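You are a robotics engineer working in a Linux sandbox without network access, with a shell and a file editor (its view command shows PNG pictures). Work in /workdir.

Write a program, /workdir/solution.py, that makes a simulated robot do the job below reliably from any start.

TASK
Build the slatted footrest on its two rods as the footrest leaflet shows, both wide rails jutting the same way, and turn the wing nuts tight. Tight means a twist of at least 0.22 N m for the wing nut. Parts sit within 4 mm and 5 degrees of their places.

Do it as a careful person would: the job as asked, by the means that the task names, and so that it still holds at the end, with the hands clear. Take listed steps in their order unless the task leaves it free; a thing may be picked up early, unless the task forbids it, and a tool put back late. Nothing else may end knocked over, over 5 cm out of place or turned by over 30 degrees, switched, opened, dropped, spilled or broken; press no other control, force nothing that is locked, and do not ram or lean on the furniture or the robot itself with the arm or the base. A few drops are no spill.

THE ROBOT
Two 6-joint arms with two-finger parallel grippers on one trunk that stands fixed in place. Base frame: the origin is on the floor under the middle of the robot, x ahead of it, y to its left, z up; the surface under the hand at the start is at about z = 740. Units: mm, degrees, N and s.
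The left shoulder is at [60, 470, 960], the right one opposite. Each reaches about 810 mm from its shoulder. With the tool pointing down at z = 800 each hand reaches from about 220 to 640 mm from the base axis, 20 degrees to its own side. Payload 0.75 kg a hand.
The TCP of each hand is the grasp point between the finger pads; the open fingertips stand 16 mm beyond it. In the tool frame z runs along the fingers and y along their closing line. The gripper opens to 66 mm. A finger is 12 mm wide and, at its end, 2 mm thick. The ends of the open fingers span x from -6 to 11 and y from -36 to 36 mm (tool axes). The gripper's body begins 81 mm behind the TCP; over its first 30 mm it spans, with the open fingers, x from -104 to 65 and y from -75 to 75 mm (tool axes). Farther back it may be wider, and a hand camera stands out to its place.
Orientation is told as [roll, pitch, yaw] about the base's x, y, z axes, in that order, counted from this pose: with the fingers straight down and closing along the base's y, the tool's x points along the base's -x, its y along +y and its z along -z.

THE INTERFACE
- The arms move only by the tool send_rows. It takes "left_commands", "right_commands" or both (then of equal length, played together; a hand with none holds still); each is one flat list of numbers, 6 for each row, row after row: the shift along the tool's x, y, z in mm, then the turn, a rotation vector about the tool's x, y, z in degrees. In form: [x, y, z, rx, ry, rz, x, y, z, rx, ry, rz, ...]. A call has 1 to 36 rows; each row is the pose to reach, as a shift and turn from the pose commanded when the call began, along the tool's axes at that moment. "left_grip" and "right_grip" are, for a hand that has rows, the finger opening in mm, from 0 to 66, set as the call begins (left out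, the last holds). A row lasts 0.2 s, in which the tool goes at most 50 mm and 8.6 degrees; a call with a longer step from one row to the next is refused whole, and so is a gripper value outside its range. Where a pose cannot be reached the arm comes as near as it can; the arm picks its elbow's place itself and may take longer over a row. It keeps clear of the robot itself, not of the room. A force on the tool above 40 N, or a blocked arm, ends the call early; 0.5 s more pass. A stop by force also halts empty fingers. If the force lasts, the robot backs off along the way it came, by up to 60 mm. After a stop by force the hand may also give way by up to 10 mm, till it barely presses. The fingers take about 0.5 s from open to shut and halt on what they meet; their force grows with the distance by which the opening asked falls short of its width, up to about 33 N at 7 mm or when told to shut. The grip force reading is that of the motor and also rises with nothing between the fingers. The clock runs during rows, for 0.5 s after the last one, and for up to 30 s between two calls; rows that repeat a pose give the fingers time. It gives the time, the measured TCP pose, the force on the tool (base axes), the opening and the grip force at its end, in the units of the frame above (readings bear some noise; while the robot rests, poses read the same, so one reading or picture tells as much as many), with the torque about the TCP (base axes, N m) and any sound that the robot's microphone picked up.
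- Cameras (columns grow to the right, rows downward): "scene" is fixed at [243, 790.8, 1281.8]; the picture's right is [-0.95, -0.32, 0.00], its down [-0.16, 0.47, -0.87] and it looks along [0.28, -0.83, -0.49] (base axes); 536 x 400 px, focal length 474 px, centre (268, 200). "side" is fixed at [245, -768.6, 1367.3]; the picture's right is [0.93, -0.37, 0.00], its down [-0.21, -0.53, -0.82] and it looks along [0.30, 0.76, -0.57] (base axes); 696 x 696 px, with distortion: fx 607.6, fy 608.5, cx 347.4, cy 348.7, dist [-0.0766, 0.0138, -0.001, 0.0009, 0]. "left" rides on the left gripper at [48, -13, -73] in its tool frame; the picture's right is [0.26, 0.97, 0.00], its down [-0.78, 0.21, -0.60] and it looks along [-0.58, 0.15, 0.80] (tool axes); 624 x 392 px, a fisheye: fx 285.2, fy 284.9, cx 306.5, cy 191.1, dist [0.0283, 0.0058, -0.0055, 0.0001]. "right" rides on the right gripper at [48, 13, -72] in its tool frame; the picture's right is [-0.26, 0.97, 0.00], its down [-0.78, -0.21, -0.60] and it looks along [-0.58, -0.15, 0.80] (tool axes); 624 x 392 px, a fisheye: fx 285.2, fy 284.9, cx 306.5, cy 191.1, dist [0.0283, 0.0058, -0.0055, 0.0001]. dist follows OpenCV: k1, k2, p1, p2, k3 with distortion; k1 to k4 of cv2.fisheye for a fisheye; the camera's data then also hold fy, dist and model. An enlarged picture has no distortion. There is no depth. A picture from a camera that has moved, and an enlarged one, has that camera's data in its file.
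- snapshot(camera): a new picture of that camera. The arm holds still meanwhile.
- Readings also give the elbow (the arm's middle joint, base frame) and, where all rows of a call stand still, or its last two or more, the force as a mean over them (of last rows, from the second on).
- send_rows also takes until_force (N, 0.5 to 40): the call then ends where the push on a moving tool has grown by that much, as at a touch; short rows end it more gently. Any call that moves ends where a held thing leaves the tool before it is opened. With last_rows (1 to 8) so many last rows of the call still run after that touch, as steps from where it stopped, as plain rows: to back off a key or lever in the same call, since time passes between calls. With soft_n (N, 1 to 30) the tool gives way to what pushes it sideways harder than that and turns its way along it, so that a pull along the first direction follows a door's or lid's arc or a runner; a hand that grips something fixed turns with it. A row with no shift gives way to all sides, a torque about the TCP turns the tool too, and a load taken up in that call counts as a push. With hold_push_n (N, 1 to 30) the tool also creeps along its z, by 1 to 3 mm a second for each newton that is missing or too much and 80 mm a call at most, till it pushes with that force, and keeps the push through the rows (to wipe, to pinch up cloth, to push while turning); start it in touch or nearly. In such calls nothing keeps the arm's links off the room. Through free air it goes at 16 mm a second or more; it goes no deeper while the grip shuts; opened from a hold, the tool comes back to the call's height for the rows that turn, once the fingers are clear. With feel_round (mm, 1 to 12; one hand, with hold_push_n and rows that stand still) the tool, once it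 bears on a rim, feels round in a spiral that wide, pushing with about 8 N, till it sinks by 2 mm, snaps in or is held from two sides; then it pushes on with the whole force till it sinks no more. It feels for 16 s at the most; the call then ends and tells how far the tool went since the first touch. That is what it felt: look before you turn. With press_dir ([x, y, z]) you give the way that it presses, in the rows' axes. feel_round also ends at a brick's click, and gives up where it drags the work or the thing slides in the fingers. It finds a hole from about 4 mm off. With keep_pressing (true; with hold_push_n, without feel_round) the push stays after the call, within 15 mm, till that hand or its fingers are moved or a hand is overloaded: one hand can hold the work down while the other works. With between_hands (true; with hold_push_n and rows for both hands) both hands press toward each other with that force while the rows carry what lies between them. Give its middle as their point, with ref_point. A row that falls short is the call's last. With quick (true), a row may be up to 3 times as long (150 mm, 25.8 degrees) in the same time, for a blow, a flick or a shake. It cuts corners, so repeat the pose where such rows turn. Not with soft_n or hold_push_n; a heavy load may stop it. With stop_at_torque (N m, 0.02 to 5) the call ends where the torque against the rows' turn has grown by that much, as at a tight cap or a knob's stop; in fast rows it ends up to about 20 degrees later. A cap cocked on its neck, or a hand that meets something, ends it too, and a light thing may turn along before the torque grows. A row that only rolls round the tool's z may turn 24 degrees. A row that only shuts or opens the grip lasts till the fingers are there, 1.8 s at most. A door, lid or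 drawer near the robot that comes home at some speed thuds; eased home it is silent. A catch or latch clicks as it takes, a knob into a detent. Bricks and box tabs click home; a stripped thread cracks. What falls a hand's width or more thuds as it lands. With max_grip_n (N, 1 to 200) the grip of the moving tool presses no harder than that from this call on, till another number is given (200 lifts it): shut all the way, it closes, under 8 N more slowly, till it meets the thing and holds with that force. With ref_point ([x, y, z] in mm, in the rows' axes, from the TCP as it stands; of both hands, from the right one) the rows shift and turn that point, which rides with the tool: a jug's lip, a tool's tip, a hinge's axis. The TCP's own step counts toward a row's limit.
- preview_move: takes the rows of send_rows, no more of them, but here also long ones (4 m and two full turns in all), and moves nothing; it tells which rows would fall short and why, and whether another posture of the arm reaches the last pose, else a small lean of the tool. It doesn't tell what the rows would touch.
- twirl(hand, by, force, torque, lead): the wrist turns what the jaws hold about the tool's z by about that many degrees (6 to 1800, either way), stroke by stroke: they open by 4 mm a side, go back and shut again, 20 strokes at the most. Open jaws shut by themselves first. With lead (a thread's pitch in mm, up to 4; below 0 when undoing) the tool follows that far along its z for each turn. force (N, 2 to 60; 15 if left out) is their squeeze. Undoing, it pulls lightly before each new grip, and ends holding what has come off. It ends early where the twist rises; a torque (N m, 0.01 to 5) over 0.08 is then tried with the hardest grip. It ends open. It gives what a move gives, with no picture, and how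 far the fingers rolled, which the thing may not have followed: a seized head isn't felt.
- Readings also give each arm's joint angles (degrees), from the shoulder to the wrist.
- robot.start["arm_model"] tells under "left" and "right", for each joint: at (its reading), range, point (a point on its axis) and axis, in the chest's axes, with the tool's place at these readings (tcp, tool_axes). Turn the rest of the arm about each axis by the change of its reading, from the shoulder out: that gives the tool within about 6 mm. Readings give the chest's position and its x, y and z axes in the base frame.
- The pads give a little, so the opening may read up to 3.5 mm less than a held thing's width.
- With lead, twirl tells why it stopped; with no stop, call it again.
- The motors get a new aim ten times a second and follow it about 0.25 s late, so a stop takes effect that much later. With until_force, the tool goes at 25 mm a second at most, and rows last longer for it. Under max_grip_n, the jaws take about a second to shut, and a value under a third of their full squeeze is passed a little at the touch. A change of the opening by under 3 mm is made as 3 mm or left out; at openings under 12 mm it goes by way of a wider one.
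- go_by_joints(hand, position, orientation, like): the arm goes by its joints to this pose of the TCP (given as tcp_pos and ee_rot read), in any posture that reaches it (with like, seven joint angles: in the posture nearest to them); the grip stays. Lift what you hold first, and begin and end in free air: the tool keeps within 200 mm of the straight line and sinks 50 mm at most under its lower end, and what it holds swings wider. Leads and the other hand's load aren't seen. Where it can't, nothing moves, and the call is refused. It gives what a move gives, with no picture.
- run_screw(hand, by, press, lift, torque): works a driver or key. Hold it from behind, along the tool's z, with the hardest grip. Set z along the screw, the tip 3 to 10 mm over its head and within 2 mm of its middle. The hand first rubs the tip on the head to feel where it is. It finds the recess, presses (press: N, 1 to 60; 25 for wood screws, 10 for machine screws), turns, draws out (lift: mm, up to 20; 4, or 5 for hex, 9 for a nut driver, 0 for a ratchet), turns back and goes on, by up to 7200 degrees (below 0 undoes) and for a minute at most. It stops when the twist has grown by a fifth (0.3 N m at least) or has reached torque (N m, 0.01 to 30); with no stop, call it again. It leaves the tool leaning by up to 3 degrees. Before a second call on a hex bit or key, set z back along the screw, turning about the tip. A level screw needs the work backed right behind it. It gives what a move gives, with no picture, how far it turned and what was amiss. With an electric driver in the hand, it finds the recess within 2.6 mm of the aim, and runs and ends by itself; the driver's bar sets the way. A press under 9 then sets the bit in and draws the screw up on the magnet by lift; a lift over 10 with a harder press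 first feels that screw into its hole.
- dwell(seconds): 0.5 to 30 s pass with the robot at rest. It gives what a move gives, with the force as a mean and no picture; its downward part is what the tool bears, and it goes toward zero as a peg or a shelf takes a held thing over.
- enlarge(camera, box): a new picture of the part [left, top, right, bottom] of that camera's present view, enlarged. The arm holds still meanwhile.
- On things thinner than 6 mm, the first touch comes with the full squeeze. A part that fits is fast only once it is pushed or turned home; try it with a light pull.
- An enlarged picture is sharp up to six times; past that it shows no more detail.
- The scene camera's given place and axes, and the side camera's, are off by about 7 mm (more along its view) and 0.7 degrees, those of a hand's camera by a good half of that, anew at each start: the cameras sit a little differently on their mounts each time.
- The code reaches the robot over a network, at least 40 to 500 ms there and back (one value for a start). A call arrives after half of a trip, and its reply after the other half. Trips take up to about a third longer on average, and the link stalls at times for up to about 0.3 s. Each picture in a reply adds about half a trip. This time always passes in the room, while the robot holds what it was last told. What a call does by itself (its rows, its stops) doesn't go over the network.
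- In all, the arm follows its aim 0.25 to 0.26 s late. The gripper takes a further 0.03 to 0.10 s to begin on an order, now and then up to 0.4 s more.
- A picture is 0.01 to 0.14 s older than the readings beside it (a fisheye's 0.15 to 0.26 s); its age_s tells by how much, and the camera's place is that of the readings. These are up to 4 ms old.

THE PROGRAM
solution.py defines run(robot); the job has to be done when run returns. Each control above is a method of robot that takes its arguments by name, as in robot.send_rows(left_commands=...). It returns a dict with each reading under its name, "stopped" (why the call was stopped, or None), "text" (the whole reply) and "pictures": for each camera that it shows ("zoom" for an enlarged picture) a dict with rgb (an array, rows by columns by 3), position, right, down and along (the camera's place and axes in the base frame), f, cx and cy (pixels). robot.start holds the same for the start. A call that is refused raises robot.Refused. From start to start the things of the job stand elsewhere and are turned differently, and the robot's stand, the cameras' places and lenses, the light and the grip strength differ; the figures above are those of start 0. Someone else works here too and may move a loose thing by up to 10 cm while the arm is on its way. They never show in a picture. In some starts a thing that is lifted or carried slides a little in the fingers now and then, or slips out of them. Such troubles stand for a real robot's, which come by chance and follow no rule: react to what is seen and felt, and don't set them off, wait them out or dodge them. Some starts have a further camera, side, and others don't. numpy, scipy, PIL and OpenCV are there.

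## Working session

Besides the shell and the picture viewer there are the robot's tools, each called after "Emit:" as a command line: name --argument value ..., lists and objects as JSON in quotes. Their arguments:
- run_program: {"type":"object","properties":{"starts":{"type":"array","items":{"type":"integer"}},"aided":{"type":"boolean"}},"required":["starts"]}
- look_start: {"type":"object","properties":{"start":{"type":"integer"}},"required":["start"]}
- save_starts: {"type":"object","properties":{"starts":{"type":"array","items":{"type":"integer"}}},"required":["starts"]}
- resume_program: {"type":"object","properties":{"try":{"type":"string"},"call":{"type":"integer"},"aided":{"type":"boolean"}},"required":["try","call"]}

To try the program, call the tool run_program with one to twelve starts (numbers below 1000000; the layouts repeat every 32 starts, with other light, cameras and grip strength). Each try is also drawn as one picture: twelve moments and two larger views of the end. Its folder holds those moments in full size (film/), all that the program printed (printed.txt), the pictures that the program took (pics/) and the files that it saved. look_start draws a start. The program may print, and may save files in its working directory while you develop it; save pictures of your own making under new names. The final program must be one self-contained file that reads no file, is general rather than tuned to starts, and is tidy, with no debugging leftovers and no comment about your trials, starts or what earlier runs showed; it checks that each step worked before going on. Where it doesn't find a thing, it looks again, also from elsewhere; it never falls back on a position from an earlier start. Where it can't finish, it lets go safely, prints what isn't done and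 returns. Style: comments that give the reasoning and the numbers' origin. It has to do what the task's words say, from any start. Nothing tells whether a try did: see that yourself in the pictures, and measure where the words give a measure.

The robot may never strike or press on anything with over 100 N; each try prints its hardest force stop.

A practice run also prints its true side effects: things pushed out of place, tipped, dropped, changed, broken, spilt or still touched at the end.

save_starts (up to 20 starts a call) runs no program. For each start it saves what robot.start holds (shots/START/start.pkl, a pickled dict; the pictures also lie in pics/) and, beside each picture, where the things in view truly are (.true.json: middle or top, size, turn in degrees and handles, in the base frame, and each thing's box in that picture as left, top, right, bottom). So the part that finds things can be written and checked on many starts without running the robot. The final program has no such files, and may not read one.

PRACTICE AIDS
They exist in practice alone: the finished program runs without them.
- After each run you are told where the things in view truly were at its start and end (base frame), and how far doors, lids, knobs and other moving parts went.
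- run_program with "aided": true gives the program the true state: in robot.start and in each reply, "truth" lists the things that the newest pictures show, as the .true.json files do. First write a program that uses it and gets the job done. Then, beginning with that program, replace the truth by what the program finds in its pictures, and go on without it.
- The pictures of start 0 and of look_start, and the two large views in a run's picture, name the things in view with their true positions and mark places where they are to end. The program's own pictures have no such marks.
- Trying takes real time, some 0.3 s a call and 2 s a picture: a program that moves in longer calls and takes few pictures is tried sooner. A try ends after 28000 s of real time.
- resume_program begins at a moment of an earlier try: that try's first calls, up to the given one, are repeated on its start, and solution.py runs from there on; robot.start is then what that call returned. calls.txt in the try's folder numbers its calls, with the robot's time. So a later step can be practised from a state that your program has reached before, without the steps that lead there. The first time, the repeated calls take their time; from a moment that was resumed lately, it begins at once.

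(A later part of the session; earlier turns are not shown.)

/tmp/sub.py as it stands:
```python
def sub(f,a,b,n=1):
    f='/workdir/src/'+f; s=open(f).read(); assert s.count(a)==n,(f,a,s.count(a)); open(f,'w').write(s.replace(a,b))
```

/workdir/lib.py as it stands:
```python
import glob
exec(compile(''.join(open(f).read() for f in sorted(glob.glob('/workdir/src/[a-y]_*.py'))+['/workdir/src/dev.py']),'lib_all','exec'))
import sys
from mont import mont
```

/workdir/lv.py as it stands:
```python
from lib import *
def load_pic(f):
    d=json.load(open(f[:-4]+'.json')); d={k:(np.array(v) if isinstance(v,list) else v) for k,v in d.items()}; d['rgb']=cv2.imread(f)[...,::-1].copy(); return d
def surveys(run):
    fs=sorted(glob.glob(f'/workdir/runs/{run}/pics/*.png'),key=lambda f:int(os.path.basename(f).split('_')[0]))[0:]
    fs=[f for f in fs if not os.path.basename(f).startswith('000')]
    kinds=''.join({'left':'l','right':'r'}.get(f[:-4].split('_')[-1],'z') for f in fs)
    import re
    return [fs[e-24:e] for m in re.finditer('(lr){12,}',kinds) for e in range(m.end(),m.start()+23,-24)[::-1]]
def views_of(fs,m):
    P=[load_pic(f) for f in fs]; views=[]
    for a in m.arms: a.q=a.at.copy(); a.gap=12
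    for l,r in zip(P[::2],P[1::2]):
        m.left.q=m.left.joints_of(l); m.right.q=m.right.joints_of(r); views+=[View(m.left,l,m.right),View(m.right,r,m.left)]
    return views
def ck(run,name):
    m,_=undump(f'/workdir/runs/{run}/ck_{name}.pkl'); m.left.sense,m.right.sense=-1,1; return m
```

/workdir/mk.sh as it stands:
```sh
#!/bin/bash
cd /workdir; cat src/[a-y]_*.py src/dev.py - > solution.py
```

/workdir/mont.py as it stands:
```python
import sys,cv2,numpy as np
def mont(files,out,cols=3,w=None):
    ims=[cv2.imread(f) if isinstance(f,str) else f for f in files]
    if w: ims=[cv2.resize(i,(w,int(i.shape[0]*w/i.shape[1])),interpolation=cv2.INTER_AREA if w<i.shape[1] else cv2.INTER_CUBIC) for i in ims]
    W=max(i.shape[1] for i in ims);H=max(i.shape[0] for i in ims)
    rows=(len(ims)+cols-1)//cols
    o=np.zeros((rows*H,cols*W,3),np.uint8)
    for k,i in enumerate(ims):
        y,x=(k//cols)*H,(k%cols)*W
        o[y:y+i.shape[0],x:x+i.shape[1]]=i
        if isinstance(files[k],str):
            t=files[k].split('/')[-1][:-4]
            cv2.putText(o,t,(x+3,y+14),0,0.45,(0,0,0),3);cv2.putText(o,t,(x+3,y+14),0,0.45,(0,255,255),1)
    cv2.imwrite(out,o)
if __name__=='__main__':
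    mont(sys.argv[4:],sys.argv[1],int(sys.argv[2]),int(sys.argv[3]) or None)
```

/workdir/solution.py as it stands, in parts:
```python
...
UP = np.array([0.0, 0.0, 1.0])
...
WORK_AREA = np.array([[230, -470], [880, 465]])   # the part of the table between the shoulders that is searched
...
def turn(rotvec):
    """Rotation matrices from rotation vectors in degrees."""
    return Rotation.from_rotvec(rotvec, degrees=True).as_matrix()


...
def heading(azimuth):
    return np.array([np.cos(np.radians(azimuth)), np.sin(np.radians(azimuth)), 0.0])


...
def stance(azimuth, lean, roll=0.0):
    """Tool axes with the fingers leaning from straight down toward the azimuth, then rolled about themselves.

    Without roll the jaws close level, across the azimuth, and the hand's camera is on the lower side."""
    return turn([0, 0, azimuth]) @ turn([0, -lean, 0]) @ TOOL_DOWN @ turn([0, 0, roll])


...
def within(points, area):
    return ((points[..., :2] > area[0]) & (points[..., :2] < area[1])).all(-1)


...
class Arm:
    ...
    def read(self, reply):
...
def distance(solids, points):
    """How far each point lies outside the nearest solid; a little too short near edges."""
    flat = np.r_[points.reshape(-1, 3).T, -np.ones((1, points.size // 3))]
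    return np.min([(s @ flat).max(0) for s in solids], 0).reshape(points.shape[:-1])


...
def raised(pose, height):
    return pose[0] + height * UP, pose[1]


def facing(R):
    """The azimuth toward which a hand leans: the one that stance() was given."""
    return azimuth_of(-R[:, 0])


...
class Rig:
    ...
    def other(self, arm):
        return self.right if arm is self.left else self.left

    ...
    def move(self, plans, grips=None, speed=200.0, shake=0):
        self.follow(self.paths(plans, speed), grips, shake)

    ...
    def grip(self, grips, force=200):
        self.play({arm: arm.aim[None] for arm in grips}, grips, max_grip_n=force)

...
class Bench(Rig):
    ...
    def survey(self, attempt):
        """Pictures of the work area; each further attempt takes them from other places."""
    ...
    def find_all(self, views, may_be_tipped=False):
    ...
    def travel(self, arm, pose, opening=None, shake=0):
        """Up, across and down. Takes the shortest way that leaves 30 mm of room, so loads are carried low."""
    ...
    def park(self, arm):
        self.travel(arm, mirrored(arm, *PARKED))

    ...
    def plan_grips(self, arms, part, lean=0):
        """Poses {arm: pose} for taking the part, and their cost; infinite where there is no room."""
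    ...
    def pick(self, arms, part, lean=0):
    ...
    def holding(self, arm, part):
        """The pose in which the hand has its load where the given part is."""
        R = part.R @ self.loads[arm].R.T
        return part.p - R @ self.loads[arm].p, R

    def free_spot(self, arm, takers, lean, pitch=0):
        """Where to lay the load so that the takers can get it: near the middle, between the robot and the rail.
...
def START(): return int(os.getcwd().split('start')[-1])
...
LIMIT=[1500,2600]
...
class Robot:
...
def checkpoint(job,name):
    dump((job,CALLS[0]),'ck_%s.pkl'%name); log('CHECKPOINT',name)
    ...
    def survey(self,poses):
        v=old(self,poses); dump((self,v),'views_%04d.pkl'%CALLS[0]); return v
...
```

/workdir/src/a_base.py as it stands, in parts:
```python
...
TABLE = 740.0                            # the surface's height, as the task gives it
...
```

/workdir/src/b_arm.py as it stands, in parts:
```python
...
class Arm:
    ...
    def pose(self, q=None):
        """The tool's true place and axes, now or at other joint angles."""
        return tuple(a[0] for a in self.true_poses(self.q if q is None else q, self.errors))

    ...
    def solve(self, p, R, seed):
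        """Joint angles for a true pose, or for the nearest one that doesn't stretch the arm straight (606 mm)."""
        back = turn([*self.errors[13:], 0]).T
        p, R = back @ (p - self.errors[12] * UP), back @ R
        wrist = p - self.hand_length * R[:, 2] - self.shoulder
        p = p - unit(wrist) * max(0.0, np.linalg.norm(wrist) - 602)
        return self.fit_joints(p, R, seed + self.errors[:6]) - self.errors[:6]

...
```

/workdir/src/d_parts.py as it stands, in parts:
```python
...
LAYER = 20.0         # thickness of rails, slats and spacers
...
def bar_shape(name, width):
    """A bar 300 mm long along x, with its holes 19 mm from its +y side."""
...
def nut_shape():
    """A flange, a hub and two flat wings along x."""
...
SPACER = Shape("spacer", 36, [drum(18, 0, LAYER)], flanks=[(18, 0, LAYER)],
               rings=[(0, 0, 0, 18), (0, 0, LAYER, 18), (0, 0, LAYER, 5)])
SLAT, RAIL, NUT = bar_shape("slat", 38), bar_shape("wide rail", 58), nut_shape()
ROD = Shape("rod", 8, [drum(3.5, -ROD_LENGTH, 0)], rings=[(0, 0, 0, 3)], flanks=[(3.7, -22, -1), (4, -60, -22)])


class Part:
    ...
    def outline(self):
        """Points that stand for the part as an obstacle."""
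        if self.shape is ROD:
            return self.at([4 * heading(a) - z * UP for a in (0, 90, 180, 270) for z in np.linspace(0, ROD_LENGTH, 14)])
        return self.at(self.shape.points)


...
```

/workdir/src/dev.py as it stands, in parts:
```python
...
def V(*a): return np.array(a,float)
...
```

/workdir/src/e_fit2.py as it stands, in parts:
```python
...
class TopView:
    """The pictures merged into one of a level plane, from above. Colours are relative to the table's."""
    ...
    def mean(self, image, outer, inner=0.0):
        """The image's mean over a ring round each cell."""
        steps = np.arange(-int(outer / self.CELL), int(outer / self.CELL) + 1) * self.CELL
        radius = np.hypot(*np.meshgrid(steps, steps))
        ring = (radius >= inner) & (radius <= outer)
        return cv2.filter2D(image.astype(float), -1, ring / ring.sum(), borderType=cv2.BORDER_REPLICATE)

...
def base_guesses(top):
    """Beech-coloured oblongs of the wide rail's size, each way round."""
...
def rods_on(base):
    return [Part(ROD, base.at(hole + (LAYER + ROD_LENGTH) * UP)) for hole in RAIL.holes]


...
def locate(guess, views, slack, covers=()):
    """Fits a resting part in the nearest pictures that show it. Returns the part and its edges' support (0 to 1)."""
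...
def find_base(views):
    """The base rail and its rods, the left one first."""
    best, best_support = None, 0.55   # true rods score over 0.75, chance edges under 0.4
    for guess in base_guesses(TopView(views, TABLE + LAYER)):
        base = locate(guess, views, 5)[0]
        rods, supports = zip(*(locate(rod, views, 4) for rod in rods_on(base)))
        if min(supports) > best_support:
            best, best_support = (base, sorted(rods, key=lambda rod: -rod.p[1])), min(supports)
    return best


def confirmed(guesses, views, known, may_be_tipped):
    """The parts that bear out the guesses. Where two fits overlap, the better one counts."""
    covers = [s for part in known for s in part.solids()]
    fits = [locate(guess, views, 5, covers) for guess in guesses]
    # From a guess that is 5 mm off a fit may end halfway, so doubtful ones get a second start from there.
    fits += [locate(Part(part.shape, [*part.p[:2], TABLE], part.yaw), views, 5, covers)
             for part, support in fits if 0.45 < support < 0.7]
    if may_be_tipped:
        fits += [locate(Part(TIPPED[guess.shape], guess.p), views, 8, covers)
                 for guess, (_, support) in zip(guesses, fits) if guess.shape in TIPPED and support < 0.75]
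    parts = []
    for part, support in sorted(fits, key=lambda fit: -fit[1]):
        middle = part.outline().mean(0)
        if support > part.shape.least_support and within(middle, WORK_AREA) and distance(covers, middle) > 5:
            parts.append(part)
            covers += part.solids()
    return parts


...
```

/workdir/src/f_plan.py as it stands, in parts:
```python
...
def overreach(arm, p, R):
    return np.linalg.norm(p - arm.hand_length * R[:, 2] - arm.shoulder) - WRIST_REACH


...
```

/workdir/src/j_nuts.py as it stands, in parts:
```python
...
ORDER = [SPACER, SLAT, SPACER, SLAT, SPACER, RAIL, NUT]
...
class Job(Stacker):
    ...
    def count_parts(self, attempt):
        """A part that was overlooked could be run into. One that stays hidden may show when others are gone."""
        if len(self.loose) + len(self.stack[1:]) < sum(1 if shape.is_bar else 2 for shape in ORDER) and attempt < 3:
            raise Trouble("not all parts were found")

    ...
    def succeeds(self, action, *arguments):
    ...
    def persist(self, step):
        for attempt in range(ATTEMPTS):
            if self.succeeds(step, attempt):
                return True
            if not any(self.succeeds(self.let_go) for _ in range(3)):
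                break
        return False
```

```bash
cd /workdir; cat > /tmp/e2.py <<'E'
exec(open('/tmp/sub.py').read())
sub('d_parts.py','''SLAT, RAIL, NUT = bar_shape("slat", 38), bar_shape("wide rail", 58), nut_shape()
''','''SLAT, RAIL, NUT = bar_shape("slat", 38), bar_shape("wide rail", 58), nut_shape()
KIT = {RAIL: 2, SLAT: 2, SPACER: 6, NUT: 2}   # what the leaflet shows, the base rail included
''')
sub('e_fit2.py','''    """The parts that bear out the guesses. Where two fits overlap, the better one counts."""
''','''    """The parts that bear out the guesses. Where fits overlap or outnumber the kit, the better ones count."""
''')
sub('e_fit2.py','''        middle = part.outline().mean(0)
        if support > part.shape.least_support and within(middle, WORK_AREA) and distance(covers, middle) > 5:
''','''        middle, kind = part.outline().mean(0), part.shape.kind
        if (support > kind.least_support and within(middle, WORK_AREA) and distance(covers, middle) > 5
                and sum(other.shape.kind is kind for other in known + parts) < KIT[kind]):
''')
sub('j_nuts.py','''len(self.loose) + len(self.stack[1:]) < sum(1 if shape.is_bar else 2 for shape in ORDER) and attempt < 3''','''len(self.loose) + len(self.stack) < sum(KIT.values()) and attempt < 3''')
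E
python3 /tmp/e2.py
cat > /tmp/tip.py <<'E'
def run(robot):
    global print
    say=print; print=lambda *a,**k: None if not k else say(*a,**k)
    LIMIT[:]=[500,1200]
    job=Job(Robot(robot)); job.persist(job.begin)
    try:
      for shape in (NUT,SPACER):
        offers=[(job.plan_grips([arm],p,30 if shape is NUT else 42)[1],p,arm) for p in job.loose if p.shape is shape for arm in job.arms]
        _,part,arm=min(offers,key=lambda o:o[0])
        job.pick([arm],part,30 if shape is NUT else 42)
        load=job.loads[arm]
        if shape is NUT:
            spot=job.free_spot(arm,[arm],18); p,R=job.holding(arm,spot)
            job.travel(arm,raised((p,R),60))
            R2=R@turn([0,0,0]); az=facing(R)
            job.move({arm:[(p+(30+10*(START()%3))*UP,turn(50*heading(az))@R)]})
            job.loads.clear(); job.grip({arm:50}); job.move({arm:[raised((p,R),80)]})
        else:
            spot=job.free_spot(arm,[arm],30); p,R=job.holding(arm,spot); az=facing(R)
            job.travel(arm,raised((p,R),60))
            R2=stance(az,-35); job.move({arm:[(p+20*UP,R2)]}); job.move({arm:[(p+8*UP,R2)]},speed=40)
            job.loads.clear(); job.grip({arm:60}); job.move({arm:[(p+80*UP,R2)]})
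        job.park(arm); checkpoint(job,'dropped'+shape.name[0])
        for attempt in range(1,4):
            job.find_all(job.survey(attempt),True)
            tipped=[p for p in job.loose if isinstance(p.shape,Tipped)]
            say(shape.name,attempt,len(job.loose),[(p.shape.name,p.p.round(),round(p.yaw)) for p in tipped])
            if not tipped: break
            checkpoint(job,'tipped%s%d'%(shape.name[0],attempt))
            if not job.succeeds(job.stand_up,tipped[0]): say('failed'); job.succeeds(job.let_go)
    except Enough: say('dev limit')
E
./mk.sh < /tmp/tip.py; python3 -c "import ast;ast.parse(open('solution.py').read())"
```

```text
(no output)
```

Emit:
run_program --starts '[4,5,6,9,12,13]'

```text
start 4: the program crashed; ended at 113 s after 66 calls; force stops 0; side effects: foot nut1 is still touched; picture: runs/033_start4/film.png
truly, at the start (base frame, mm): round spacer middle [452.0, 155.0, 750.0], turned 64.0 degrees; round spacer middle [511.0, 322.0, 750.0], turned 55.0 degrees; footrest slat middle [581.0, -177.0, 750.0], turned -178.0 degrees; round spacer middle [537.0, 241.0, 750.0], turned 59.0 degrees; round spacer middle [601.0, 229.0, 750.0], turned 65.0 degrees; footrest slat middle [557.0, -260.0, 750.0], turned 177.0 degrees; round spacer middle [656.0, 167.0, 750.0], turned 101.0 degrees; round spacer middle [636.0, 341.0, 750.0], turned 86.0 degrees; wide beech rail middle [512.0, -361.0, 750.0], turned 178.0 degrees; wing nut middle [461.0, 248.0, 752.0], turned 86.0 degrees; wing nut middle [443.0, 336.0, 752.0], turned 78.0 degrees; rail with two rods middle [557.0, 30.0, 817.0], turned -90.0 degrees; locking peg middle [469.0, 526.0, 760.0], turned 90.0 degrees; peg rest middle [472.0, 550.0, 750.0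], turned -90.0 degrees; locking peg middle [469.0, 575.0, 760.0], turned 90.0 degrees; tote side middle [541.0, 580.0, 788.0], turned -90.0 degrees
truly, at the end (base frame, mm): round spacer middle [452.0, 155.0, 750.0], turned 64.0 degrees; round spacer middle [511.0, 322.0, 750.0], turned 55.0 degrees; footrest slat middle [581.0, -177.0, 750.0], turned -178.0 degrees; round spacer middle [537.0, 241.0, 750.0], turned 59.0 degrees; round spacer middle [601.0, 229.0, 750.0], turned 65.0 degrees; footrest slat middle [557.0, -260.0, 750.0], turned 177.0 degrees; round spacer middle [656.0, 167.0, 750.0], turned 101.0 degrees; round spacer middle [636.0, 341.0, 750.0], turned 86.0 degrees; wide beech rail middle [512.0, -361.0, 750.0], turned 178.0 degrees; wing nut middle [392.0, 10.0, 804.0], turned 180.0 degrees; wing nut middle [443.0, 336.0, 752.0], turned 78.0 degrees; rail with two rods middle [557.0, 30.0, 817.0], turned -90.0 degrees; pale trial block middle [632.0, -575.0, 750.0], turned -90.0 degrees; footrest leaflet middle [830.0, 79.0, 873.0], turned -86.0 degrees
Traceback (most recent call last):
  File "solution.py", line 1740, in run
    job.move({arm:[(p+(30+10*(START()%3))*UP,turn(50*heading(az))@R)]})
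    ~~~~~~~~^^^^^^^^^^^^^^^^^^^^^^^^^^^^^^^^^^^^^^^^^^^^^^^^^^^^^^^^^^^
  File "solution.py", line 1005, in move
    self.follow(self.paths(plans, speed), grips, shake)
    ~~~~~~~~~~~^^^^^^^^^^^^^^^^^^^^^^^^^^^^^^^^^^^^^^^^
  File "solution.py", line 988, in follow
    raise Trouble(f"the {astray[0].side} hand did not get where it was sent")
<run_path>.Trouble: the left hand did not get where it was sent

start 5: the program crashed; ended at 110 s after 69 calls; force stops 0; side effects: none; picture: runs/033_start5/film.png
truly, at the start (base frame, mm): round spacer middle [512.0, 245.0, 750.0], turned 94.0 degrees; round spacer middle [476.0, 300.0, 750.0], turned 94.0 degrees; footrest slat middle [566.0, -186.0, 750.0], turned 175.0 degrees; round spacer middle [705.0, 169.0, 750.0], turned 107.0 degrees; round spacer middle [522.0, 353.0, 750.0], turned 90.0 degrees; footrest slat middle [633.0, -276.0, 750.0], turned -176.0 degrees; round spacer middle [609.0, 310.0, 750.0], turned 58.0 degrees; round spacer middle [751.0, 322.0, 750.0], turned 105.0 degrees; wide beech rail middle [571.0, -364.0, 750.0], turned -179.0 degrees; wing nut middle [467.0, 153.0, 752.0], turned 91.0 degrees; wing nut middle [449.0, 216.0, 752.0], turned 75.0 degrees; rail with two rods middle [557.0, 30.0, 817.0], turned -90.0 degrees
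truly, at the end (base frame, mm): round spacer middle [512.0, 245.0, 750.0], turned 94.0 degrees; round spacer middle [476.0, 300.0, 750.0], turned 94.0 degrees; footrest slat middle [566.0, -186.0, 750.0], turned 175.0 degrees; round spacer middle [705.0, 169.0, 750.0], turned 107.0 degrees; round spacer middle [522.0, 353.0, 750.0], turned 90.0 degrees; footrest slat middle [633.0, -276.0, 750.0], turned -176.0 degrees; round spacer middle [609.0, 310.0, 750.0], turned 58.0 degrees; round spacer middle [751.0, 322.0, 750.0], turned 105.0 degrees; wide beech rail middle [571.0, -364.0, 750.0], turned -179.0 degrees; wing nut middle [385.0, 27.0, 752.0], turned 180.0 degrees; wing nut middle [449.0, 216.0, 752.0], turned 75.0 degrees; locking peg middle [469.0, 526.0, 760.0], turned 90.0 degrees; peg rest middle [472.0, 550.0, 750.0], turned -90.0 degrees; locking peg middle [469.0, 574.0, 760.0], turned 90.0 degrees; tote side middle [541.0, 580.0, 788.0], turned -90.0 degrees; short board stand middle [567.0, 580.0, 758.0], turned 0.0 degrees
Traceback (most recent call last):
  File "solution.py", line 1747, in run
    job.park(arm); checkpoint(job,'dropped'+shape.name[0])
    ~~~~~~~~^^^^^
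  File "solution.py", line 1153, in park
    self.travel(arm, mirrored(arm, *PARKED))
    ~~~~~~~~~~~^^^^^^^^^^^^^^^^^^^^^^^^^^^^^
  File "solution.py", line 1142, in travel
    self.follow(best, opening and {arm: opening}, shake)
    ~~~~~~~~~~~^^^^^^^^^^^^^^^^^^^^^^^^^^^^^^^^^^^^^^^^^
  File "solution.py", line 988, in follow
    raise Trouble(f"the {astray[0].side} hand did not get where it was sent")
<run_path>.Trouble: the left hand did not get where it was sent

start 6: the program crashed; ended at 104 s after 66 calls; force stops 0; side effects: foot nut1 is still touched; picture: runs/033_start6/film.png
truly, at the start (base frame, mm): round spacer middle [537.0, 238.0, 750.0], turned 81.0 degrees; round spacer middle [509.0, 309.0, 750.0], turned 112.0 degrees; footrest slat middle [537.0, -172.0, 750.0], turned 179.0 degrees; round spacer middle [599.0, 261.0, 750.0], turned 96.0 degrees; round spacer middle [587.0, 317.0, 750.0], turned 84.0 degrees; footrest slat middle [585.0, -266.0, 750.0], turned -178.0 degrees; round spacer middle [663.0, 223.0, 750.0], turned 95.0 degrees; round spacer middle [697.0, 306.0, 750.0], turned 102.0 degrees; wide beech rail middle [593.0, -338.0, 750.0], turned 179.0 degrees; wing nut middle [441.0, 168.0, 752.0], turned 86.0 degrees; wing nut middle [428.0, 266.0, 752.0], turned 136.0 degrees; rail with two rods middle [557.0, 30.0, 817.0], turned -90.0 degrees; locking peg middle [469.0, 526.0, 760.0], turned 90.0 degrees; peg rest middle [472.0, 550.0, 750.0], turned -90.0 degrees; locking peg middle [469.0, 574.0, 760.0], turned 90.0 degrees; tote side middle [541.0, 580.0, 788.0], turned -90.0 degrees
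truly, at the end (base frame, mm): round spacer middle [537.0, 238.0, 750.0], turned 81.0 degrees; round spacer middle [509.0, 309.0, 750.0], turned 112.0 degrees; footrest slat middle [537.0, -172.0, 750.0], turned 179.0 degrees; round spacer middle [599.0, 261.0, 750.0], turned 96.0 degrees; round spacer middle [587.0, 317.0, 750.0], turned 84.0 degrees; footrest slat middle [585.0, -266.0, 750.0], turned -178.0 degrees; round spacer middle [663.0, 223.0, 750.0], turned 95.0 degrees; round spacer middle [697.0, 306.0, 750.0], turned 102.0 degrees; wide beech rail middle [593.0, -338.0, 750.0], turned 179.0 degrees; wing nut middle [380.0, 13.0, 797.0], turned 180.0 degrees; wing nut middle [428.0, 266.0, 752.0], turned 136.0 degrees; rail with two rods middle [557.0, 30.0, 817.0], turned -90.0 degrees; pale trial block middle [632.0, -575.0, 750.0], turned -90.0 degrees
Traceback (most recent call last):
  File "solution.py", line 1740, in run
    job.move({arm:[(p+(30+10*(START()%3))*UP,turn(50*heading(az))@R)]})
    ~~~~~~~~^^^^^^^^^^^^^^^^^^^^^^^^^^^^^^^^^^^^^^^^^^^^^^^^^^^^^^^^^^^
  File "solution.py", line 1005, in move
    self.follow(self.paths(plans, speed), grips, shake)
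    ~~~~~~~~~~~^^^^^^^^^^^^^^^^^^^^^^^^^^^^^^^^^^^^^^^^
  File "solution.py", line 988, in follow
    raise Trouble(f"the {astray[0].side} hand did not get where it was sent")
<run_path>.Trouble: the left hand did not get where it was sent

start 9: the program crashed; ended at 80 s after 54 calls; force stops 0; side effects: none; picture: runs/033_start9/film.png
truly, at the start (base frame, mm): round spacer middle [527.0, 252.0, 750.0], turned 88.0 degrees; round spacer middle [449.0, 252.0, 750.0], turned 106.0 degrees; footrest slat middle [582.0, -185.0, 750.0], turned 180.0 degrees; round spacer middle [702.0, 166.0, 750.0], turned 76.0 degrees; round spacer middle [611.0, 299.0, 750.0], turned 93.0 degrees; footrest slat middle [592.0, -256.0, 750.0], turned 176.0 degrees; round spacer middle [719.0, 245.0, 750.0], turned 86.0 degrees; round spacer middle [627.0, 369.0, 750.0], turned 85.0 degrees; wide beech rail middle [598.0, -339.0, 750.0], turned 178.0 degrees; wing nut middle [388.0, 160.0, 752.0], turned 133.0 degrees; wing nut middle [485.0, 338.0, 752.0], turned 96.0 degrees; rail with two rods middle [557.0, 30.0, 817.0], turned -90.0 degrees; locking peg middle [469.0, 526.0, 760.0], turned 90.0 degrees; peg rest middle [472.0, 550.0, 750.0], turned -90.0 degrees; locking peg middle [469.0, 574.0, 760.0], turned 90.0 degrees
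truly, at the end (base frame, mm): round spacer middle [527.0, 252.0, 750.0], turned 88.0 degrees; round spacer middle [449.0, 252.0, 750.0], turned 106.0 degrees; footrest slat middle [582.0, -185.0, 750.0], turned 180.0 degrees; round spacer middle [702.0, 166.0, 750.0], turned 76.0 degrees; round spacer middle [611.0, 299.0, 750.0], turned 93.0 degrees; footrest slat middle [592.0, -256.0, 750.0], turned 176.0 degrees; round spacer middle [719.0, 245.0, 750.0], turned 86.0 degrees; round spacer middle [627.0, 369.0, 750.0], turned 85.0 degrees; wide beech rail middle [598.0, -339.0, 750.0], turned 178.0 degrees; wing nut middle [388.0, 160.0, 752.0], turned 133.0 degrees; wing nut middle [424.0, 315.0, 752.0], turned 103.0 degrees; locking peg middle [469.0, 526.0, 760.0], turned 90.0 degrees; peg rest middle [472.0, 550.0, 750.0], turned -90.0 degrees; locking peg middle [469.0, 574.0, 760.0], turned 90.0 degrees; tote side middle [541.0, 580.0, 788.0], turned -90.0 degrees; short board stand middle [567.0, 580.0, 758.0], turned 0.0 degrees
Traceback (most recent call last):
  File "solution.py", line 1734, in run
    job.pick([arm],part,30 if shape is NUT else 42)
    ~~~~~~~~^^^^^^^^^^^^^^^^^^^^^^^^^^^^^^^^^^^^^^^
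  File "solution.py", line 1210, in pick
    seen = {arm: self.look_before_gripping(arm, part, poses[arm]) for arm in arms}
                 ~~~~~~~~~~~~~~~~~~~~~~~~~^^^^^^^^^^^^^^^^^^^^^^^
  File "solution.py", line 1183, in look_before_gripping
    raise Trouble(f"the {shape.name} is not where it was seen")
<run_path>.Trouble: the wing nut is not where it was seen

start 12: the program crashed; ended at 165 s after 117 calls; force stops 0; side effects: none; picture: runs/033_start12/film.png
truly, at the start (base frame, mm): round spacer middle [541.0, 253.0, 750.0], turned 73.0 degrees; round spacer middle [501.0, 342.0, 750.0], turned 81.0 degrees; footrest slat middle [590.0, -192.0, 750.0], turned 180.0 degrees; round spacer middle [631.0, 120.0, 750.0], turned 123.0 degrees; round spacer middle [607.0, 315.0, 750.0], turned 110.0 degrees; footrest slat middle [568.0, -255.0, 750.0], turned -178.0 degrees; round spacer middle [643.0, 234.0, 750.0], turned 110.0 degrees; round spacer middle [729.0, 337.0, 750.0], turned 107.0 degrees; wide beech rail middle [443.0, -331.0, 750.0], turned -178.0 degrees; wing nut middle [460.0, 176.0, 752.0], turned 138.0 degrees; wing nut middle [440.0, 242.0, 752.0], turned 143.0 degrees; locking peg middle [469.0, 574.0, 760.0], turned 90.0 degrees; locking peg middle [469.0, 526.0, 760.0], turned 90.0 degrees; peg rest middle [472.0, 550.0, 750.0], turned -90.0 degrees; tote side middle [541.0, 580.0, 788.0], turned -90.0 degrees; short board stand middle [567.0, 580.0, 758.0], turned 0.0 degrees
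truly, at the end (base frame, mm): round spacer middle [541.0, 253.0, 750.0], turned 73.0 degrees; round spacer middle [501.0, 342.0, 750.0], turned 81.0 degrees; footrest slat middle [590.0, -192.0, 750.0], turned 180.0 degrees; round spacer middle [631.0, 120.0, 750.0], turned 123.0 degrees; round spacer middle [607.0, 315.0, 750.0], turned 110.0 degrees; footrest slat middle [568.0, -255.0, 750.0], turned -178.0 degrees; round spacer middle [643.0, 234.0, 750.0], turned 110.0 degrees; round spacer middle [729.0, 337.0, 750.0], turned 107.0 degrees; wide beech rail middle [443.0, -331.0, 750.0], turned -178.0 degrees; wing nut middle [383.0, -26.0, 748.0], turned 146.0 degrees; wing nut middle [440.0, 242.0, 752.0], turned 143.0 degrees; locking peg middle [469.0, 526.0, 760.0], turned 90.0 degrees; peg rest middle [472.0, 550.0, 750.0], turned -90.0 degrees; locking peg middle [469.0, 574.0, 760.0], turned 90.0 degrees; tote side middle [541.0, 580.0, 788.0], turned -90.0 degrees; short board stand middle [567.0, 580.0, 758.0], turned 0.0 degrees
Traceback (most recent call last):
  File "solution.py", line 1749, in run
    job.find_all(job.survey(attempt),True)
    ~~~~~~~~~~~~^^^^^^^^^^^^^^^^^^^^^^^^^^
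  File "solution.py", line 1086, in find_all
    raise Trouble("the rail with the two rods was not found")
<run_path>.Trouble: the rail with the two rods was not found

start 13: the program crashed; ended at 109 s after 70 calls; force stops 0; side effects: none; picture: runs/033_start13/film.png
truly, at the start (base frame, mm): round spacer middle [507.0, 253.0, 750.0], turned 77.0 degrees; round spacer middle [511.0, 319.0, 750.0], turned 129.0 degrees; footrest slat middle [558.0, -183.0, 750.0], turned 177.0 degrees; round spacer middle [665.0, 179.0, 750.0], turned 88.0 degrees; round spacer middle [611.0, 288.0, 750.0], turned 107.0 degrees; footrest slat middle [562.0, -256.0, 750.0], turned -177.0 degrees; round spacer middle [628.0, 122.0, 750.0], turned 72.0 degrees; round spacer middle [734.0, 325.0, 750.0], turned 117.0 degrees; wide beech rail middle [624.0, -340.0, 750.0], turned -176.0 degrees; wing nut middle [441.0, 144.0, 752.0], turned 101.0 degrees; wing nut middle [342.0, 292.0, 752.0], turned 102.0 degrees; locking peg middle [469.0, 526.0, 760.0], turned 90.0 degrees; rail with two rods middle [557.0, 30.0, 817.0], turned -90.0 degrees; peg rest middle [472.0, 550.0, 750.0], turned -90.0 degrees; locking peg middle [469.0, 575.0, 760.0], turned 90.0 degrees
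truly, at the end (base frame, mm): round spacer middle [507.0, 253.0, 750.0], turned 77.0 degrees; round spacer middle [511.0, 319.0, 750.0], turned 129.0 degrees; footrest slat middle [558.0, -183.0, 750.0], turned 177.0 degrees; round spacer middle [665.0, 179.0, 750.0], turned 88.0 degrees; round spacer middle [611.0, 288.0, 750.0], turned 107.0 degrees; footrest slat middle [562.0, -256.0, 750.0], turned -177.0 degrees; round spacer middle [628.0, 122.0, 750.0], turned 72.0 degrees; round spacer middle [734.0, 325.0, 750.0], turned 117.0 degrees; wide beech rail middle [624.0, -340.0, 750.0], turned -176.0 degrees; wing nut middle [394.0, 71.0, 747.0], turned -177.0 degrees; wing nut middle [342.0, 292.0, 752.0], turned 102.0 degrees; locking peg middle [469.0, 526.0, 760.0], turned 90.0 degrees; peg rest middle [472.0, 550.0, 750.0], turned -90.0 degrees; locking peg middle [469.0, 575.0, 760.0], turned 90.0 degrees; tote side middle [541.0, 580.0, 788.0], turned -90.0 degrees; short board stand middle [567.0, 580.0, 758.0], turned 0.0 degrees
Traceback (most recent call last):
  File "solution.py", line 1747, in run
    job.park(arm); checkpoint(job,'dropped'+shape.name[0])
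    ~~~~~~~~^^^^^
  File "solution.py", line 1153, in park
    self.travel(arm, mirrored(arm, *PARKED))
    ~~~~~~~~~~~^^^^^^^^^^^^^^^^^^^^^^^^^^^^^
  File "solution.py", line 1142, in travel
    self.follow(best, opening and {arm: opening}, shake)
    ~~~~~~~~~~~^^^^^^^^^^^^^^^^^^^^^^^^^^^^^^^^^^^^^^^^^
  File "solution.py", line 988, in follow
    raise Trouble(f"the {astray[0].side} hand did not get where it was sent")
<run_path>.Trouble: the left hand did not get where it was sent
```

```bash
cd /workdir; cat > /tmp/a2.py <<'E'
import sys; sys.path.insert(0,'/workdir')
from lv import *
run='033_start12'
m=ck(run,'droppedw')
S=surveys(run); print(len(S))
for i,fs in enumerate(S):
    views=views_of(fs,m)
    top=TopView(views,TABLE+LAYER)
    g=base_guesses(top)
    print(i,[(x.p.round(),round(x.yaw)) for x in g])
    for guess in g:
        base,s=locate(guess,views,5)
        print('  base',base.p,base.yaw,s,[(r.p,round(t,2)) for r,t in (locate(rod,views,4) for rod in rods_on(base))])
    im=np.dstack([top.light+top.blue,top.light,top.light+top.red]); cv2.imwrite(f'/tmp/top{i}.png',(np.exp(im)*128).clip(0,255).astype(np.uint8)[::-1,::-1])
    beech = top.mean((top.red > 0.15) & (top.light > -0.4), 4) > 0.5
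    cv2.imwrite(f'/tmp/b{i}.png',(beech*255).astype(np.uint8)[::-1,::-1])
E
python3 /tmp/a2.py | cut -c1-300; python3 mont.py /tmp/m1.png 2 800 /tmp/top0.png /tmp/top1.png /tmp/b0.png /tmp/b1.png; cat runs/033_start12/log.txt | cut -c1-250
```

```text
2
0 [(array([ 451., -324.,  740.]), 3), (array([ 451., -324.,  740.]), -177), (array([ 595., -183.,  740.]), 1), (array([ 595., -183.,  740.]), -179), (array([557.,  38., 740.]), 91), (array([557.,  38., 740.]), -89)]
  base [ 451.42 -324.68  739.24] 3.5580152388991726 0.8419860022544339 [(array([ 341.23, -321.01,  896.82]), np.float64(0.17)), (array([ 564.9 , -306.09,  893.9 ]), np.float64(0.23))]
  base [ 451.37 -324.7   739.57] -176.43674762354092 0.7623232217890111 [(array([ 566.56, -328.13,  893.57]), np.float64(0.11)), (array([ 344.21, -338.56,  893.61]), np.float64(0.18))]
  base [ 594.55 -189.27  742.55] 1.2887250114397648 0.3137679725594057 [(array([ 485.5, -180.9,  897.9]), np.float64(0.28)), (array([ 706.18, -175.31,  897.41]), np.float64(0.19))]
  base [ 594.4  -189.35  742.45] -178.56607276001338 0.29120983205210343 [(array([ 703.37, -192.04,  897.45]), np.float64(0.18)), (array([ 482.85, -206.21,  896.31]), np.float64(0.42))]
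  base [558.8   39.42 740.7 ] 90.882111478587 0.7577377470229513 [(array([550.7 , -72.49, 894.95]), np.float64(0.79)), (array([547.53, 150.54, 895.18]), np.float64(0.9))]
  base [559.1   39.24 739.63] -89.02098506350492 0.7248490407245226 [(array([563.96, 149.32, 896.6 ]), np.float64(0.31)), (array([568.73, -65.04, 891.72]), np.float64(0.32))]
1 [(array([ 451., -324.,  740.]), 3), (array([ 451., -324.,  740.]), -177), (array([ 595., -184.,  740.]), 1), (array([ 595., -184.,  740.]), -179), (array([557.,  38., 740.]), 91), (array([557.,  38., 740.]), -89)]
  base [ 451.6  -324.67  739.34] 3.553932300144857 0.8153317074188299 [(array([ 342.06, -319.91,  894.34]), np.float64(0.17)), (array([ 559.64, -306.5 ,  891.88]), np.float64(0.06))]
  base [ 451.27 -324.73  739.88] -176.44871557558227 0.6940121194421339 [(array([ 562.69, -322.38,  896.34]), np.float64(0.06)), (array([ 341.85, -341.64,  894.88]), np.float64(0.11))]
  base [ 594.97 -190.29  741.68] 1.34353186075908 0.41315750415969016 [(array([ 486.65, -183.15,  897.85]), np.float64(0.18)), (array([ 704.25, -178.87,  898.1 ]), np.float64(0.2))]
  base [ 594.42 -189.23  741.96] -178.83893089474034 0.3367635725003781 [(array([ 706.56, -196.09,  896.4 ]), np.float64(0.21)), (array([ 485.46, -205.37,  894.85]), np.float64(0.26))]
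  base [558.7   39.02 740.89] 90.98169244366359 0.7233263116478117 [(array([550.8 , -72.  , 894.51]), np.float64(0.49)), (array([547.35, 150.64, 895.32]), np.float64(0.86))]
  base [558.65  38.2  740.64] -88.93288282138754 0.6158532457597888 [(array([563.8 , 145.63, 895.64]), np.float64(0.36)), (array([570.58, -70.95, 894.71]), np.float64(0.22))]
51 54s found [('scer', 499, 348, 0), ('scer', 541, 260, 0), ('scer', 605, 323, 0), ('scer', 633, 129, 0), ('scer', 643, 242, 0), ('scer', 726, 346, 0), ('slat', 576, -248, 3), ('slat', 597, -184, 1), ('wail', 452, -326, 4), ('wnut', 442, 248, 143), (
51 54s calibrated 0.05 81
51 54s found [('scer', 497, 351, 0), ('scer', 539, 263, 0), ('scer', 604, 326, 0), ('scer', 632, 131, 0), ('scer', 642, 245, 0), ('scer', 725, 350, 0), ('slat', 575, -247, 3), ('slat', 596, -183, 1), ('wail', 451, -325, 4), ('wnut', 439, 250, 146), (
54 89s hover wing nut 0.88 0.88 [0.7  0.46 0.12]
56 94s down [([0.19, 0.08, 0.6 ])]
57 95s loose [(19.6, ([ 0.38, -0.03,  0.79]))]
58 97s flange [(19.6, ([-0.63,  0.21, -3.35]), ([-2.1,  1.1,  7.3]))]
59 98s shut [(13.9, ([-0.52,  0.24, -2.97]))]
63 103s load wing nut 0.92 [0.49 0.21 0.35] [-0.34 -0.33  0.88] up [-0.02  0.01  1.  ] in [3.81 0.47 9.8 ] 13.90
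68 115s CHECKPOINT droppedw
```

View /tmp/m1.png

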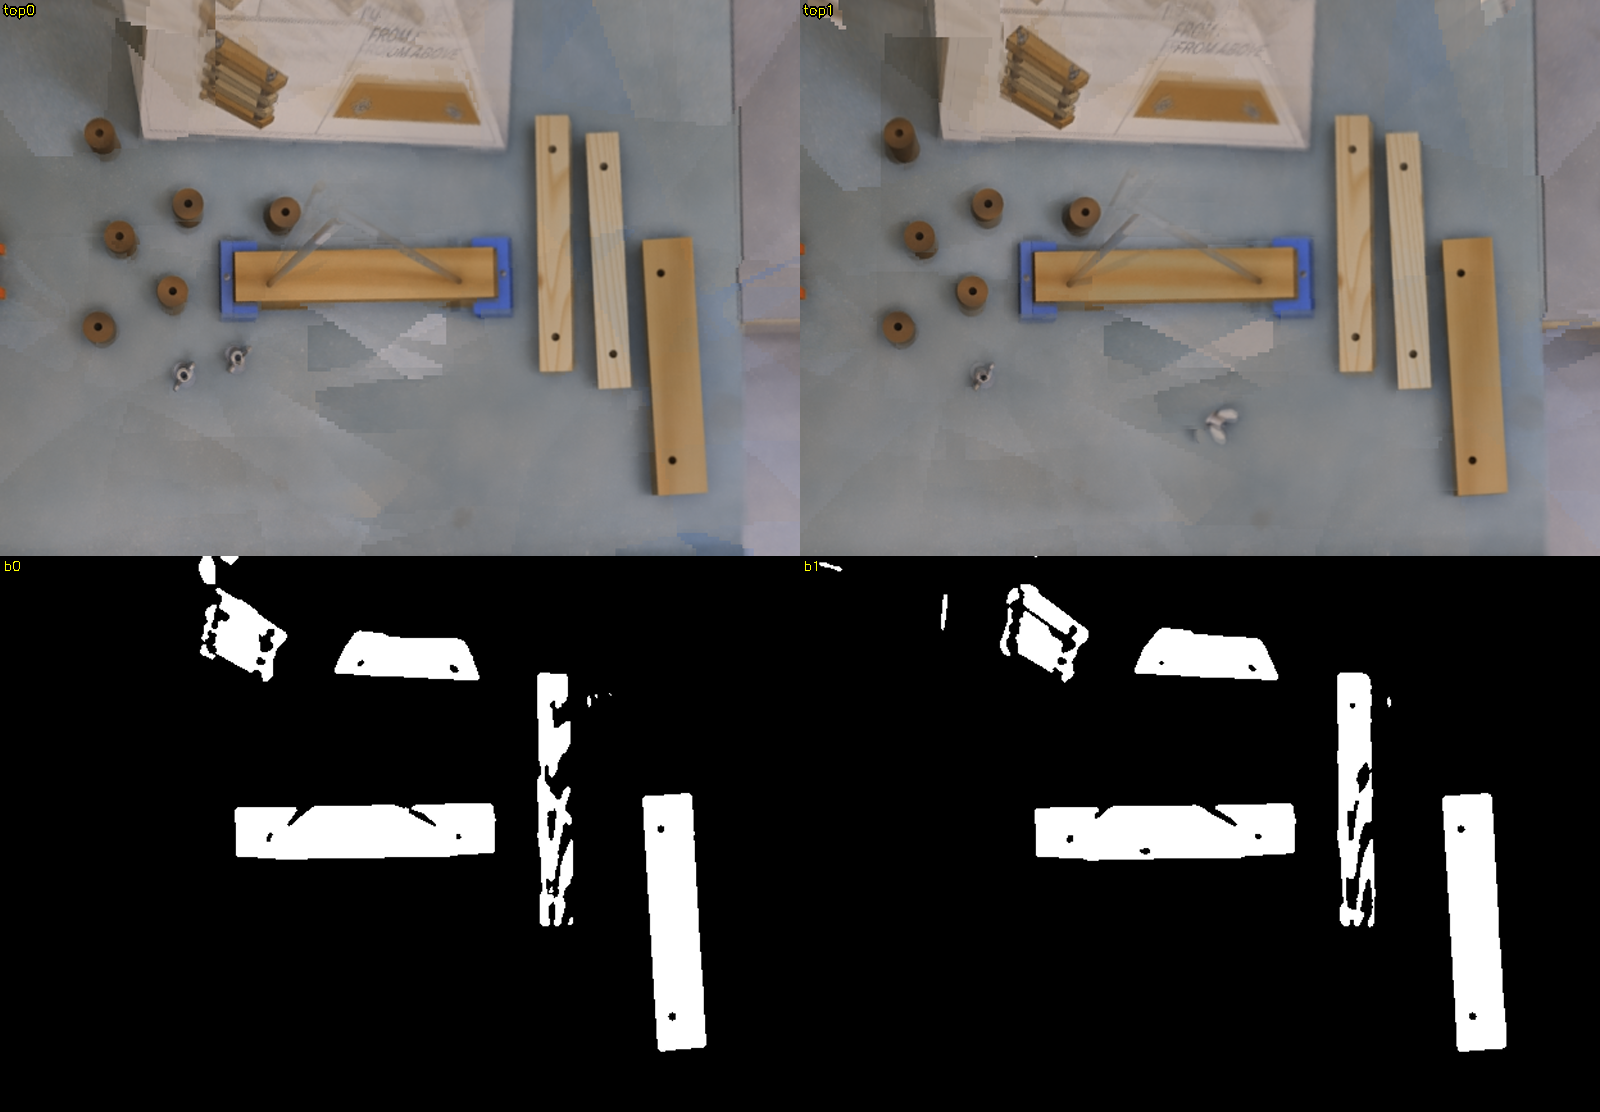

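```bash
cd /workdir; tail -12 runs/033_start4/calls.txt; tail -5 runs/033_start4/log.txt | cut -c1-200; cat > /tmp/a6.py <<'E'
import sys; sys.path.insert(0,'/workdir')
from lv import *
m=ck('033_start12','droppedw'); a=m.left; print(a.limits)
for az in (-90,-60,-30,0):
    q=a.solve(V(390,10,800),stance(az,30),a.at); print(az,q)
    for t in (10,20,30,40,50): q=a.solve(V(390,10,790),turn(t*heading(az))@stance(az,30),q); print('   ',t,q,overreach(a,*a.pose(q)).round())
E
python3 /tmp/a6.py; ls runs/033_start4/film
```

```text
55 94.7 s send_rows
56 96.7 s send_rows
57 98.0 s send_rows
58 100.6 s send_rows
59 101.7 s send_rows
60 103.7 s send_rows
61 105.1 s dwell
62 105.5 s enlarge
63 109.4 s send_rows
64 110.8 s send_rows
65 112.1 s dwell
66 113.2 s go_by_joints
56 97s down [([1.01, 0.14, 1.08])]
57 98s loose [(20.4, ([1.4 , 0.13, 1.07]))]
58 101s flange [(20.4, ([-0.01,  0.52, -3.17]), ([ 1.1, -0.4,  5.3]))]
59 102s shut [(15.0, ([ 0.29,  0.52, -2.67]))]
62 105s load wing nut 0.90 [ 0.4  -0.43  0.07] [ 0.13  0.32 -0.03] up [0. 0. 1.] in [ 3.8   0.42 10.48] 15.00
[[-175.  175.]
 [-104.   70.]
 [   2.  178.]
 [-175.  175.]
 [-105.  126.]
 [-175.  175.]]
-90 [ 47.43  41.21  83.94  37.73  35.12 -62.42]
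    10 [ 50.15  39.68  90.07  33.84  22.08 -62.94] -127.0
    20 [ 53.    38.11  95.28  21.38  10.06 -54.1 ] -145.0
    30 [ 55.88  37.73  99.55 -69.66   3.21  33.75] -161.0
    40 [  58.67   38.57  102.78 -120.5    13.64   81.69] -173.0
    50 [  61.22   40.61  104.9  -128.64   25.96   87.05] -181.0
-60 [53.07 37.89 90.56 12.55 20.26 -9.74]
    10 [ 56.76  39.04  91.37 -17.71  18.37  16.87] -132.0
    20 [ 60.36  39.92  91.55 -43.74  22.61  39.3 ] -132.0
    30 [ 63.74  41.7   91.13 -60.36  29.69  52.24] -131.0
    40 [ 66.77  44.3   90.13 -70.89  37.94  58.87] -128.0
    50 [ 69.35  47.61  88.56 -78.26  46.55  61.97] -123.0
-30 [ 59.23  39.42  87.52 -26.3   27.98  57.02]
    10 [ 62.28  43.3   82.73 -35.56  37.25  62.05] -104.0
    20 [ 65.06  46.86  77.29 -41.08  47.5   62.49] -87.0
    30 [ 67.5   51.18  71.3  -45.66  57.42  61.12] -71.0
    40 [ 69.58  56.15  64.8  -50.04  66.87  58.47] -55.0
    50 [ 71.28  61.71  57.8  -54.64  75.73  54.72] -39.0
0 [ 63.35  45.59  75.23 -31.98  48.84  89.05]
    10 [ 64.77  52.1   64.88 -32.01  61.25  83.43] -55.0
    20 [ 66.02  59.06  52.39 -32.95  74.78  76.75] -28.0
    30 [ 67.09  68.72  35.31 -35.48  89.32  68.34] -3.0
    40 [ 67.98  75.76  24.18 -39.89 100.48  60.79] 7.0
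    50 [ 68.7   77.57  24.16 -44.56 106.73  56.24] 7.0
00_0s.png
01_5s.png
02_18s.png
03_23s.png
04_30s.png
05_35s.png
06_47s.png
07_53s.png
08_90s.png
09_97s.png
10_109s.png
11_113s.png
```

View /workdir/runs/033_start4/film.png

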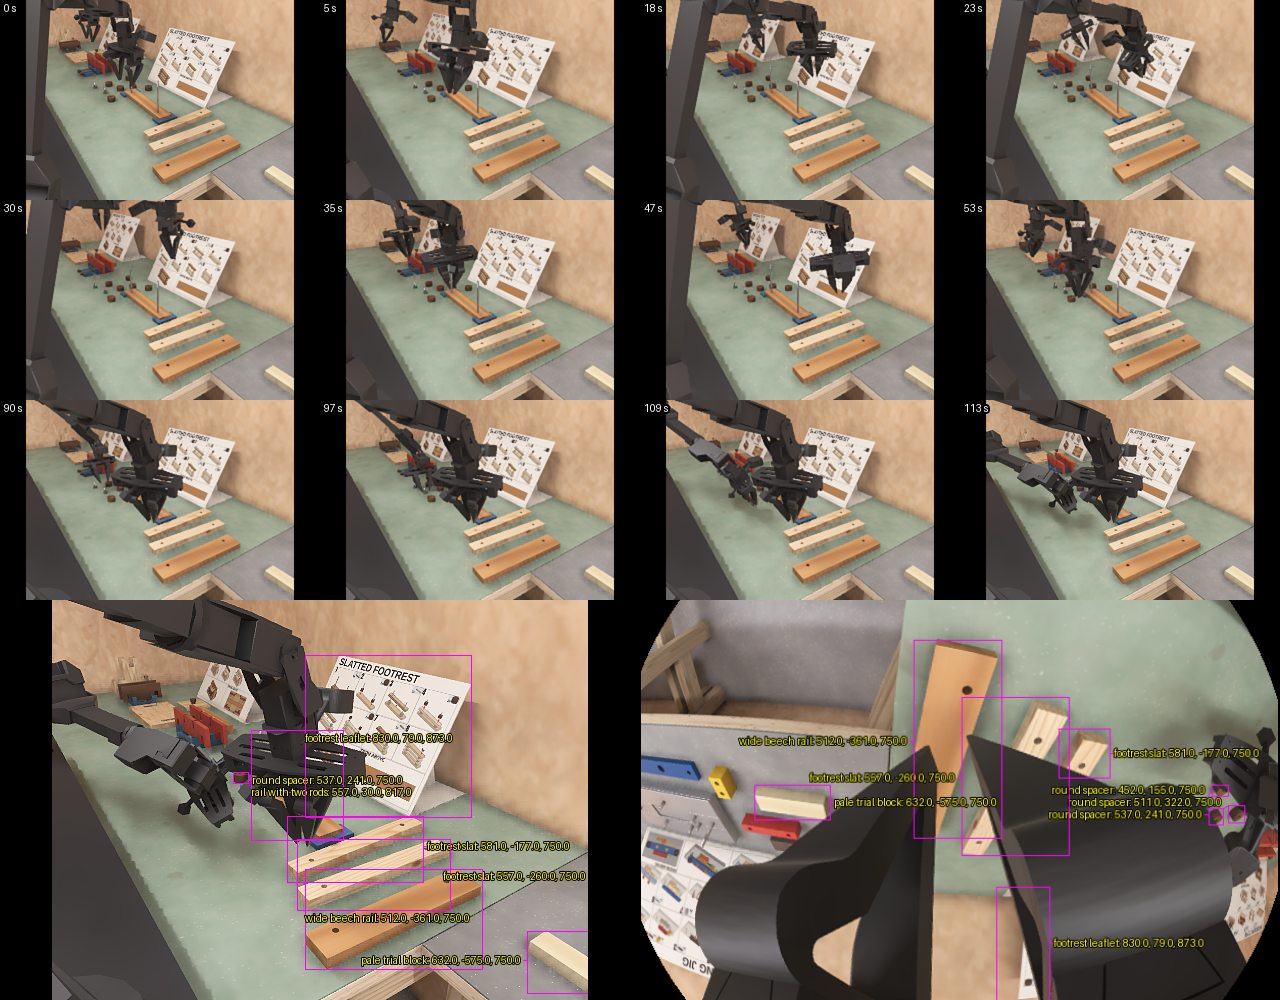

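```bash
cd /workdir; cat > /tmp/e3.py <<'E'
exec(open('/tmp/sub.py').read())
sub('e_fit2.py','''        if min(supports) > best_support:
            best, best_support = (base, sorted(rods, key=lambda rod: -rod.p[1])), min(supports)
''','''        if np.mean(supports) > best_support:
            best, best_support = (base, sorted(rods, key=lambda rod: -rod.p[1])), np.mean(supports)
''')
sub('e_fit2.py','# true rods score over 0.75, chance edges under 0.4','# a pair of true rods scores about 0.8, chance edges under 0.45')
E
python3 /tmp/e3.py
cat > /tmp/tip.py <<'E'
def drop(job,shape):
        offers=[(job.plan_grips([arm],p,18 if shape is NUT else 42)[1],p,arm) for p in job.loose if p.shape is shape for arm in job.arms]
        _,part,arm=min(offers,key=lambda o:o[0])
        job.pick([arm],part,18 if shape is NUT else 42)
        spot=job.free_spot(arm,[arm],18); p,R=job.holding(arm,spot); az=facing(R)
        if shape is NUT:
            job.travel(arm,(p+(30+8*(START()%3))*UP,turn(-52*heading(az))@R))
            job.loads.clear(); job.grip({arm:50}); job.move({arm:[raised(arm.pose(arm.goal),60)]})
        else:
            R2=stance(az,-40); job.travel(arm,(p+30*UP,R2)); job.move({arm:[(p+11*UP,R2)]},speed=40)
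            job.loads.clear(); job.grip({arm:60}); job.move({arm:[(p+80*UP,R2)]})
        job.park(arm); checkpoint(job,'dropped'+shape.name[0])
def run(robot):
    global print
    say=print; print=lambda *a,**k: None if not k else say(*a,**k)
    LIMIT[:]=[800,1500]
    job=Job(Robot(robot)); job.persist(job.begin)
    try:
      for shape in (NUT,SPACER):
        for k in range(2):
            if job.succeeds(drop,job,shape): break
            job.succeeds(job.let_go); job.succeeds(job.find_all,job.survey(1),True)
        for attempt in range(1,4):
            job.succeeds(job.find_all,job.survey(attempt),True)
            tipped=[p for p in job.loose if isinstance(p.shape,Tipped)]
            say(shape.name,attempt,len(job.loose),[(p.shape.name,p.p.round(),round(p.yaw)) for p in tipped])
            if not tipped: break
            checkpoint(job,'tipped%s%d'%(shape.name[0],attempt))
            if not job.succeeds(job.stand_up,tipped[0]): say('failed'); job.succeeds(job.let_go)
    except Enough: say('dev limit')
E
./mk.sh < /tmp/tip.py
```

```text
(no output)
```

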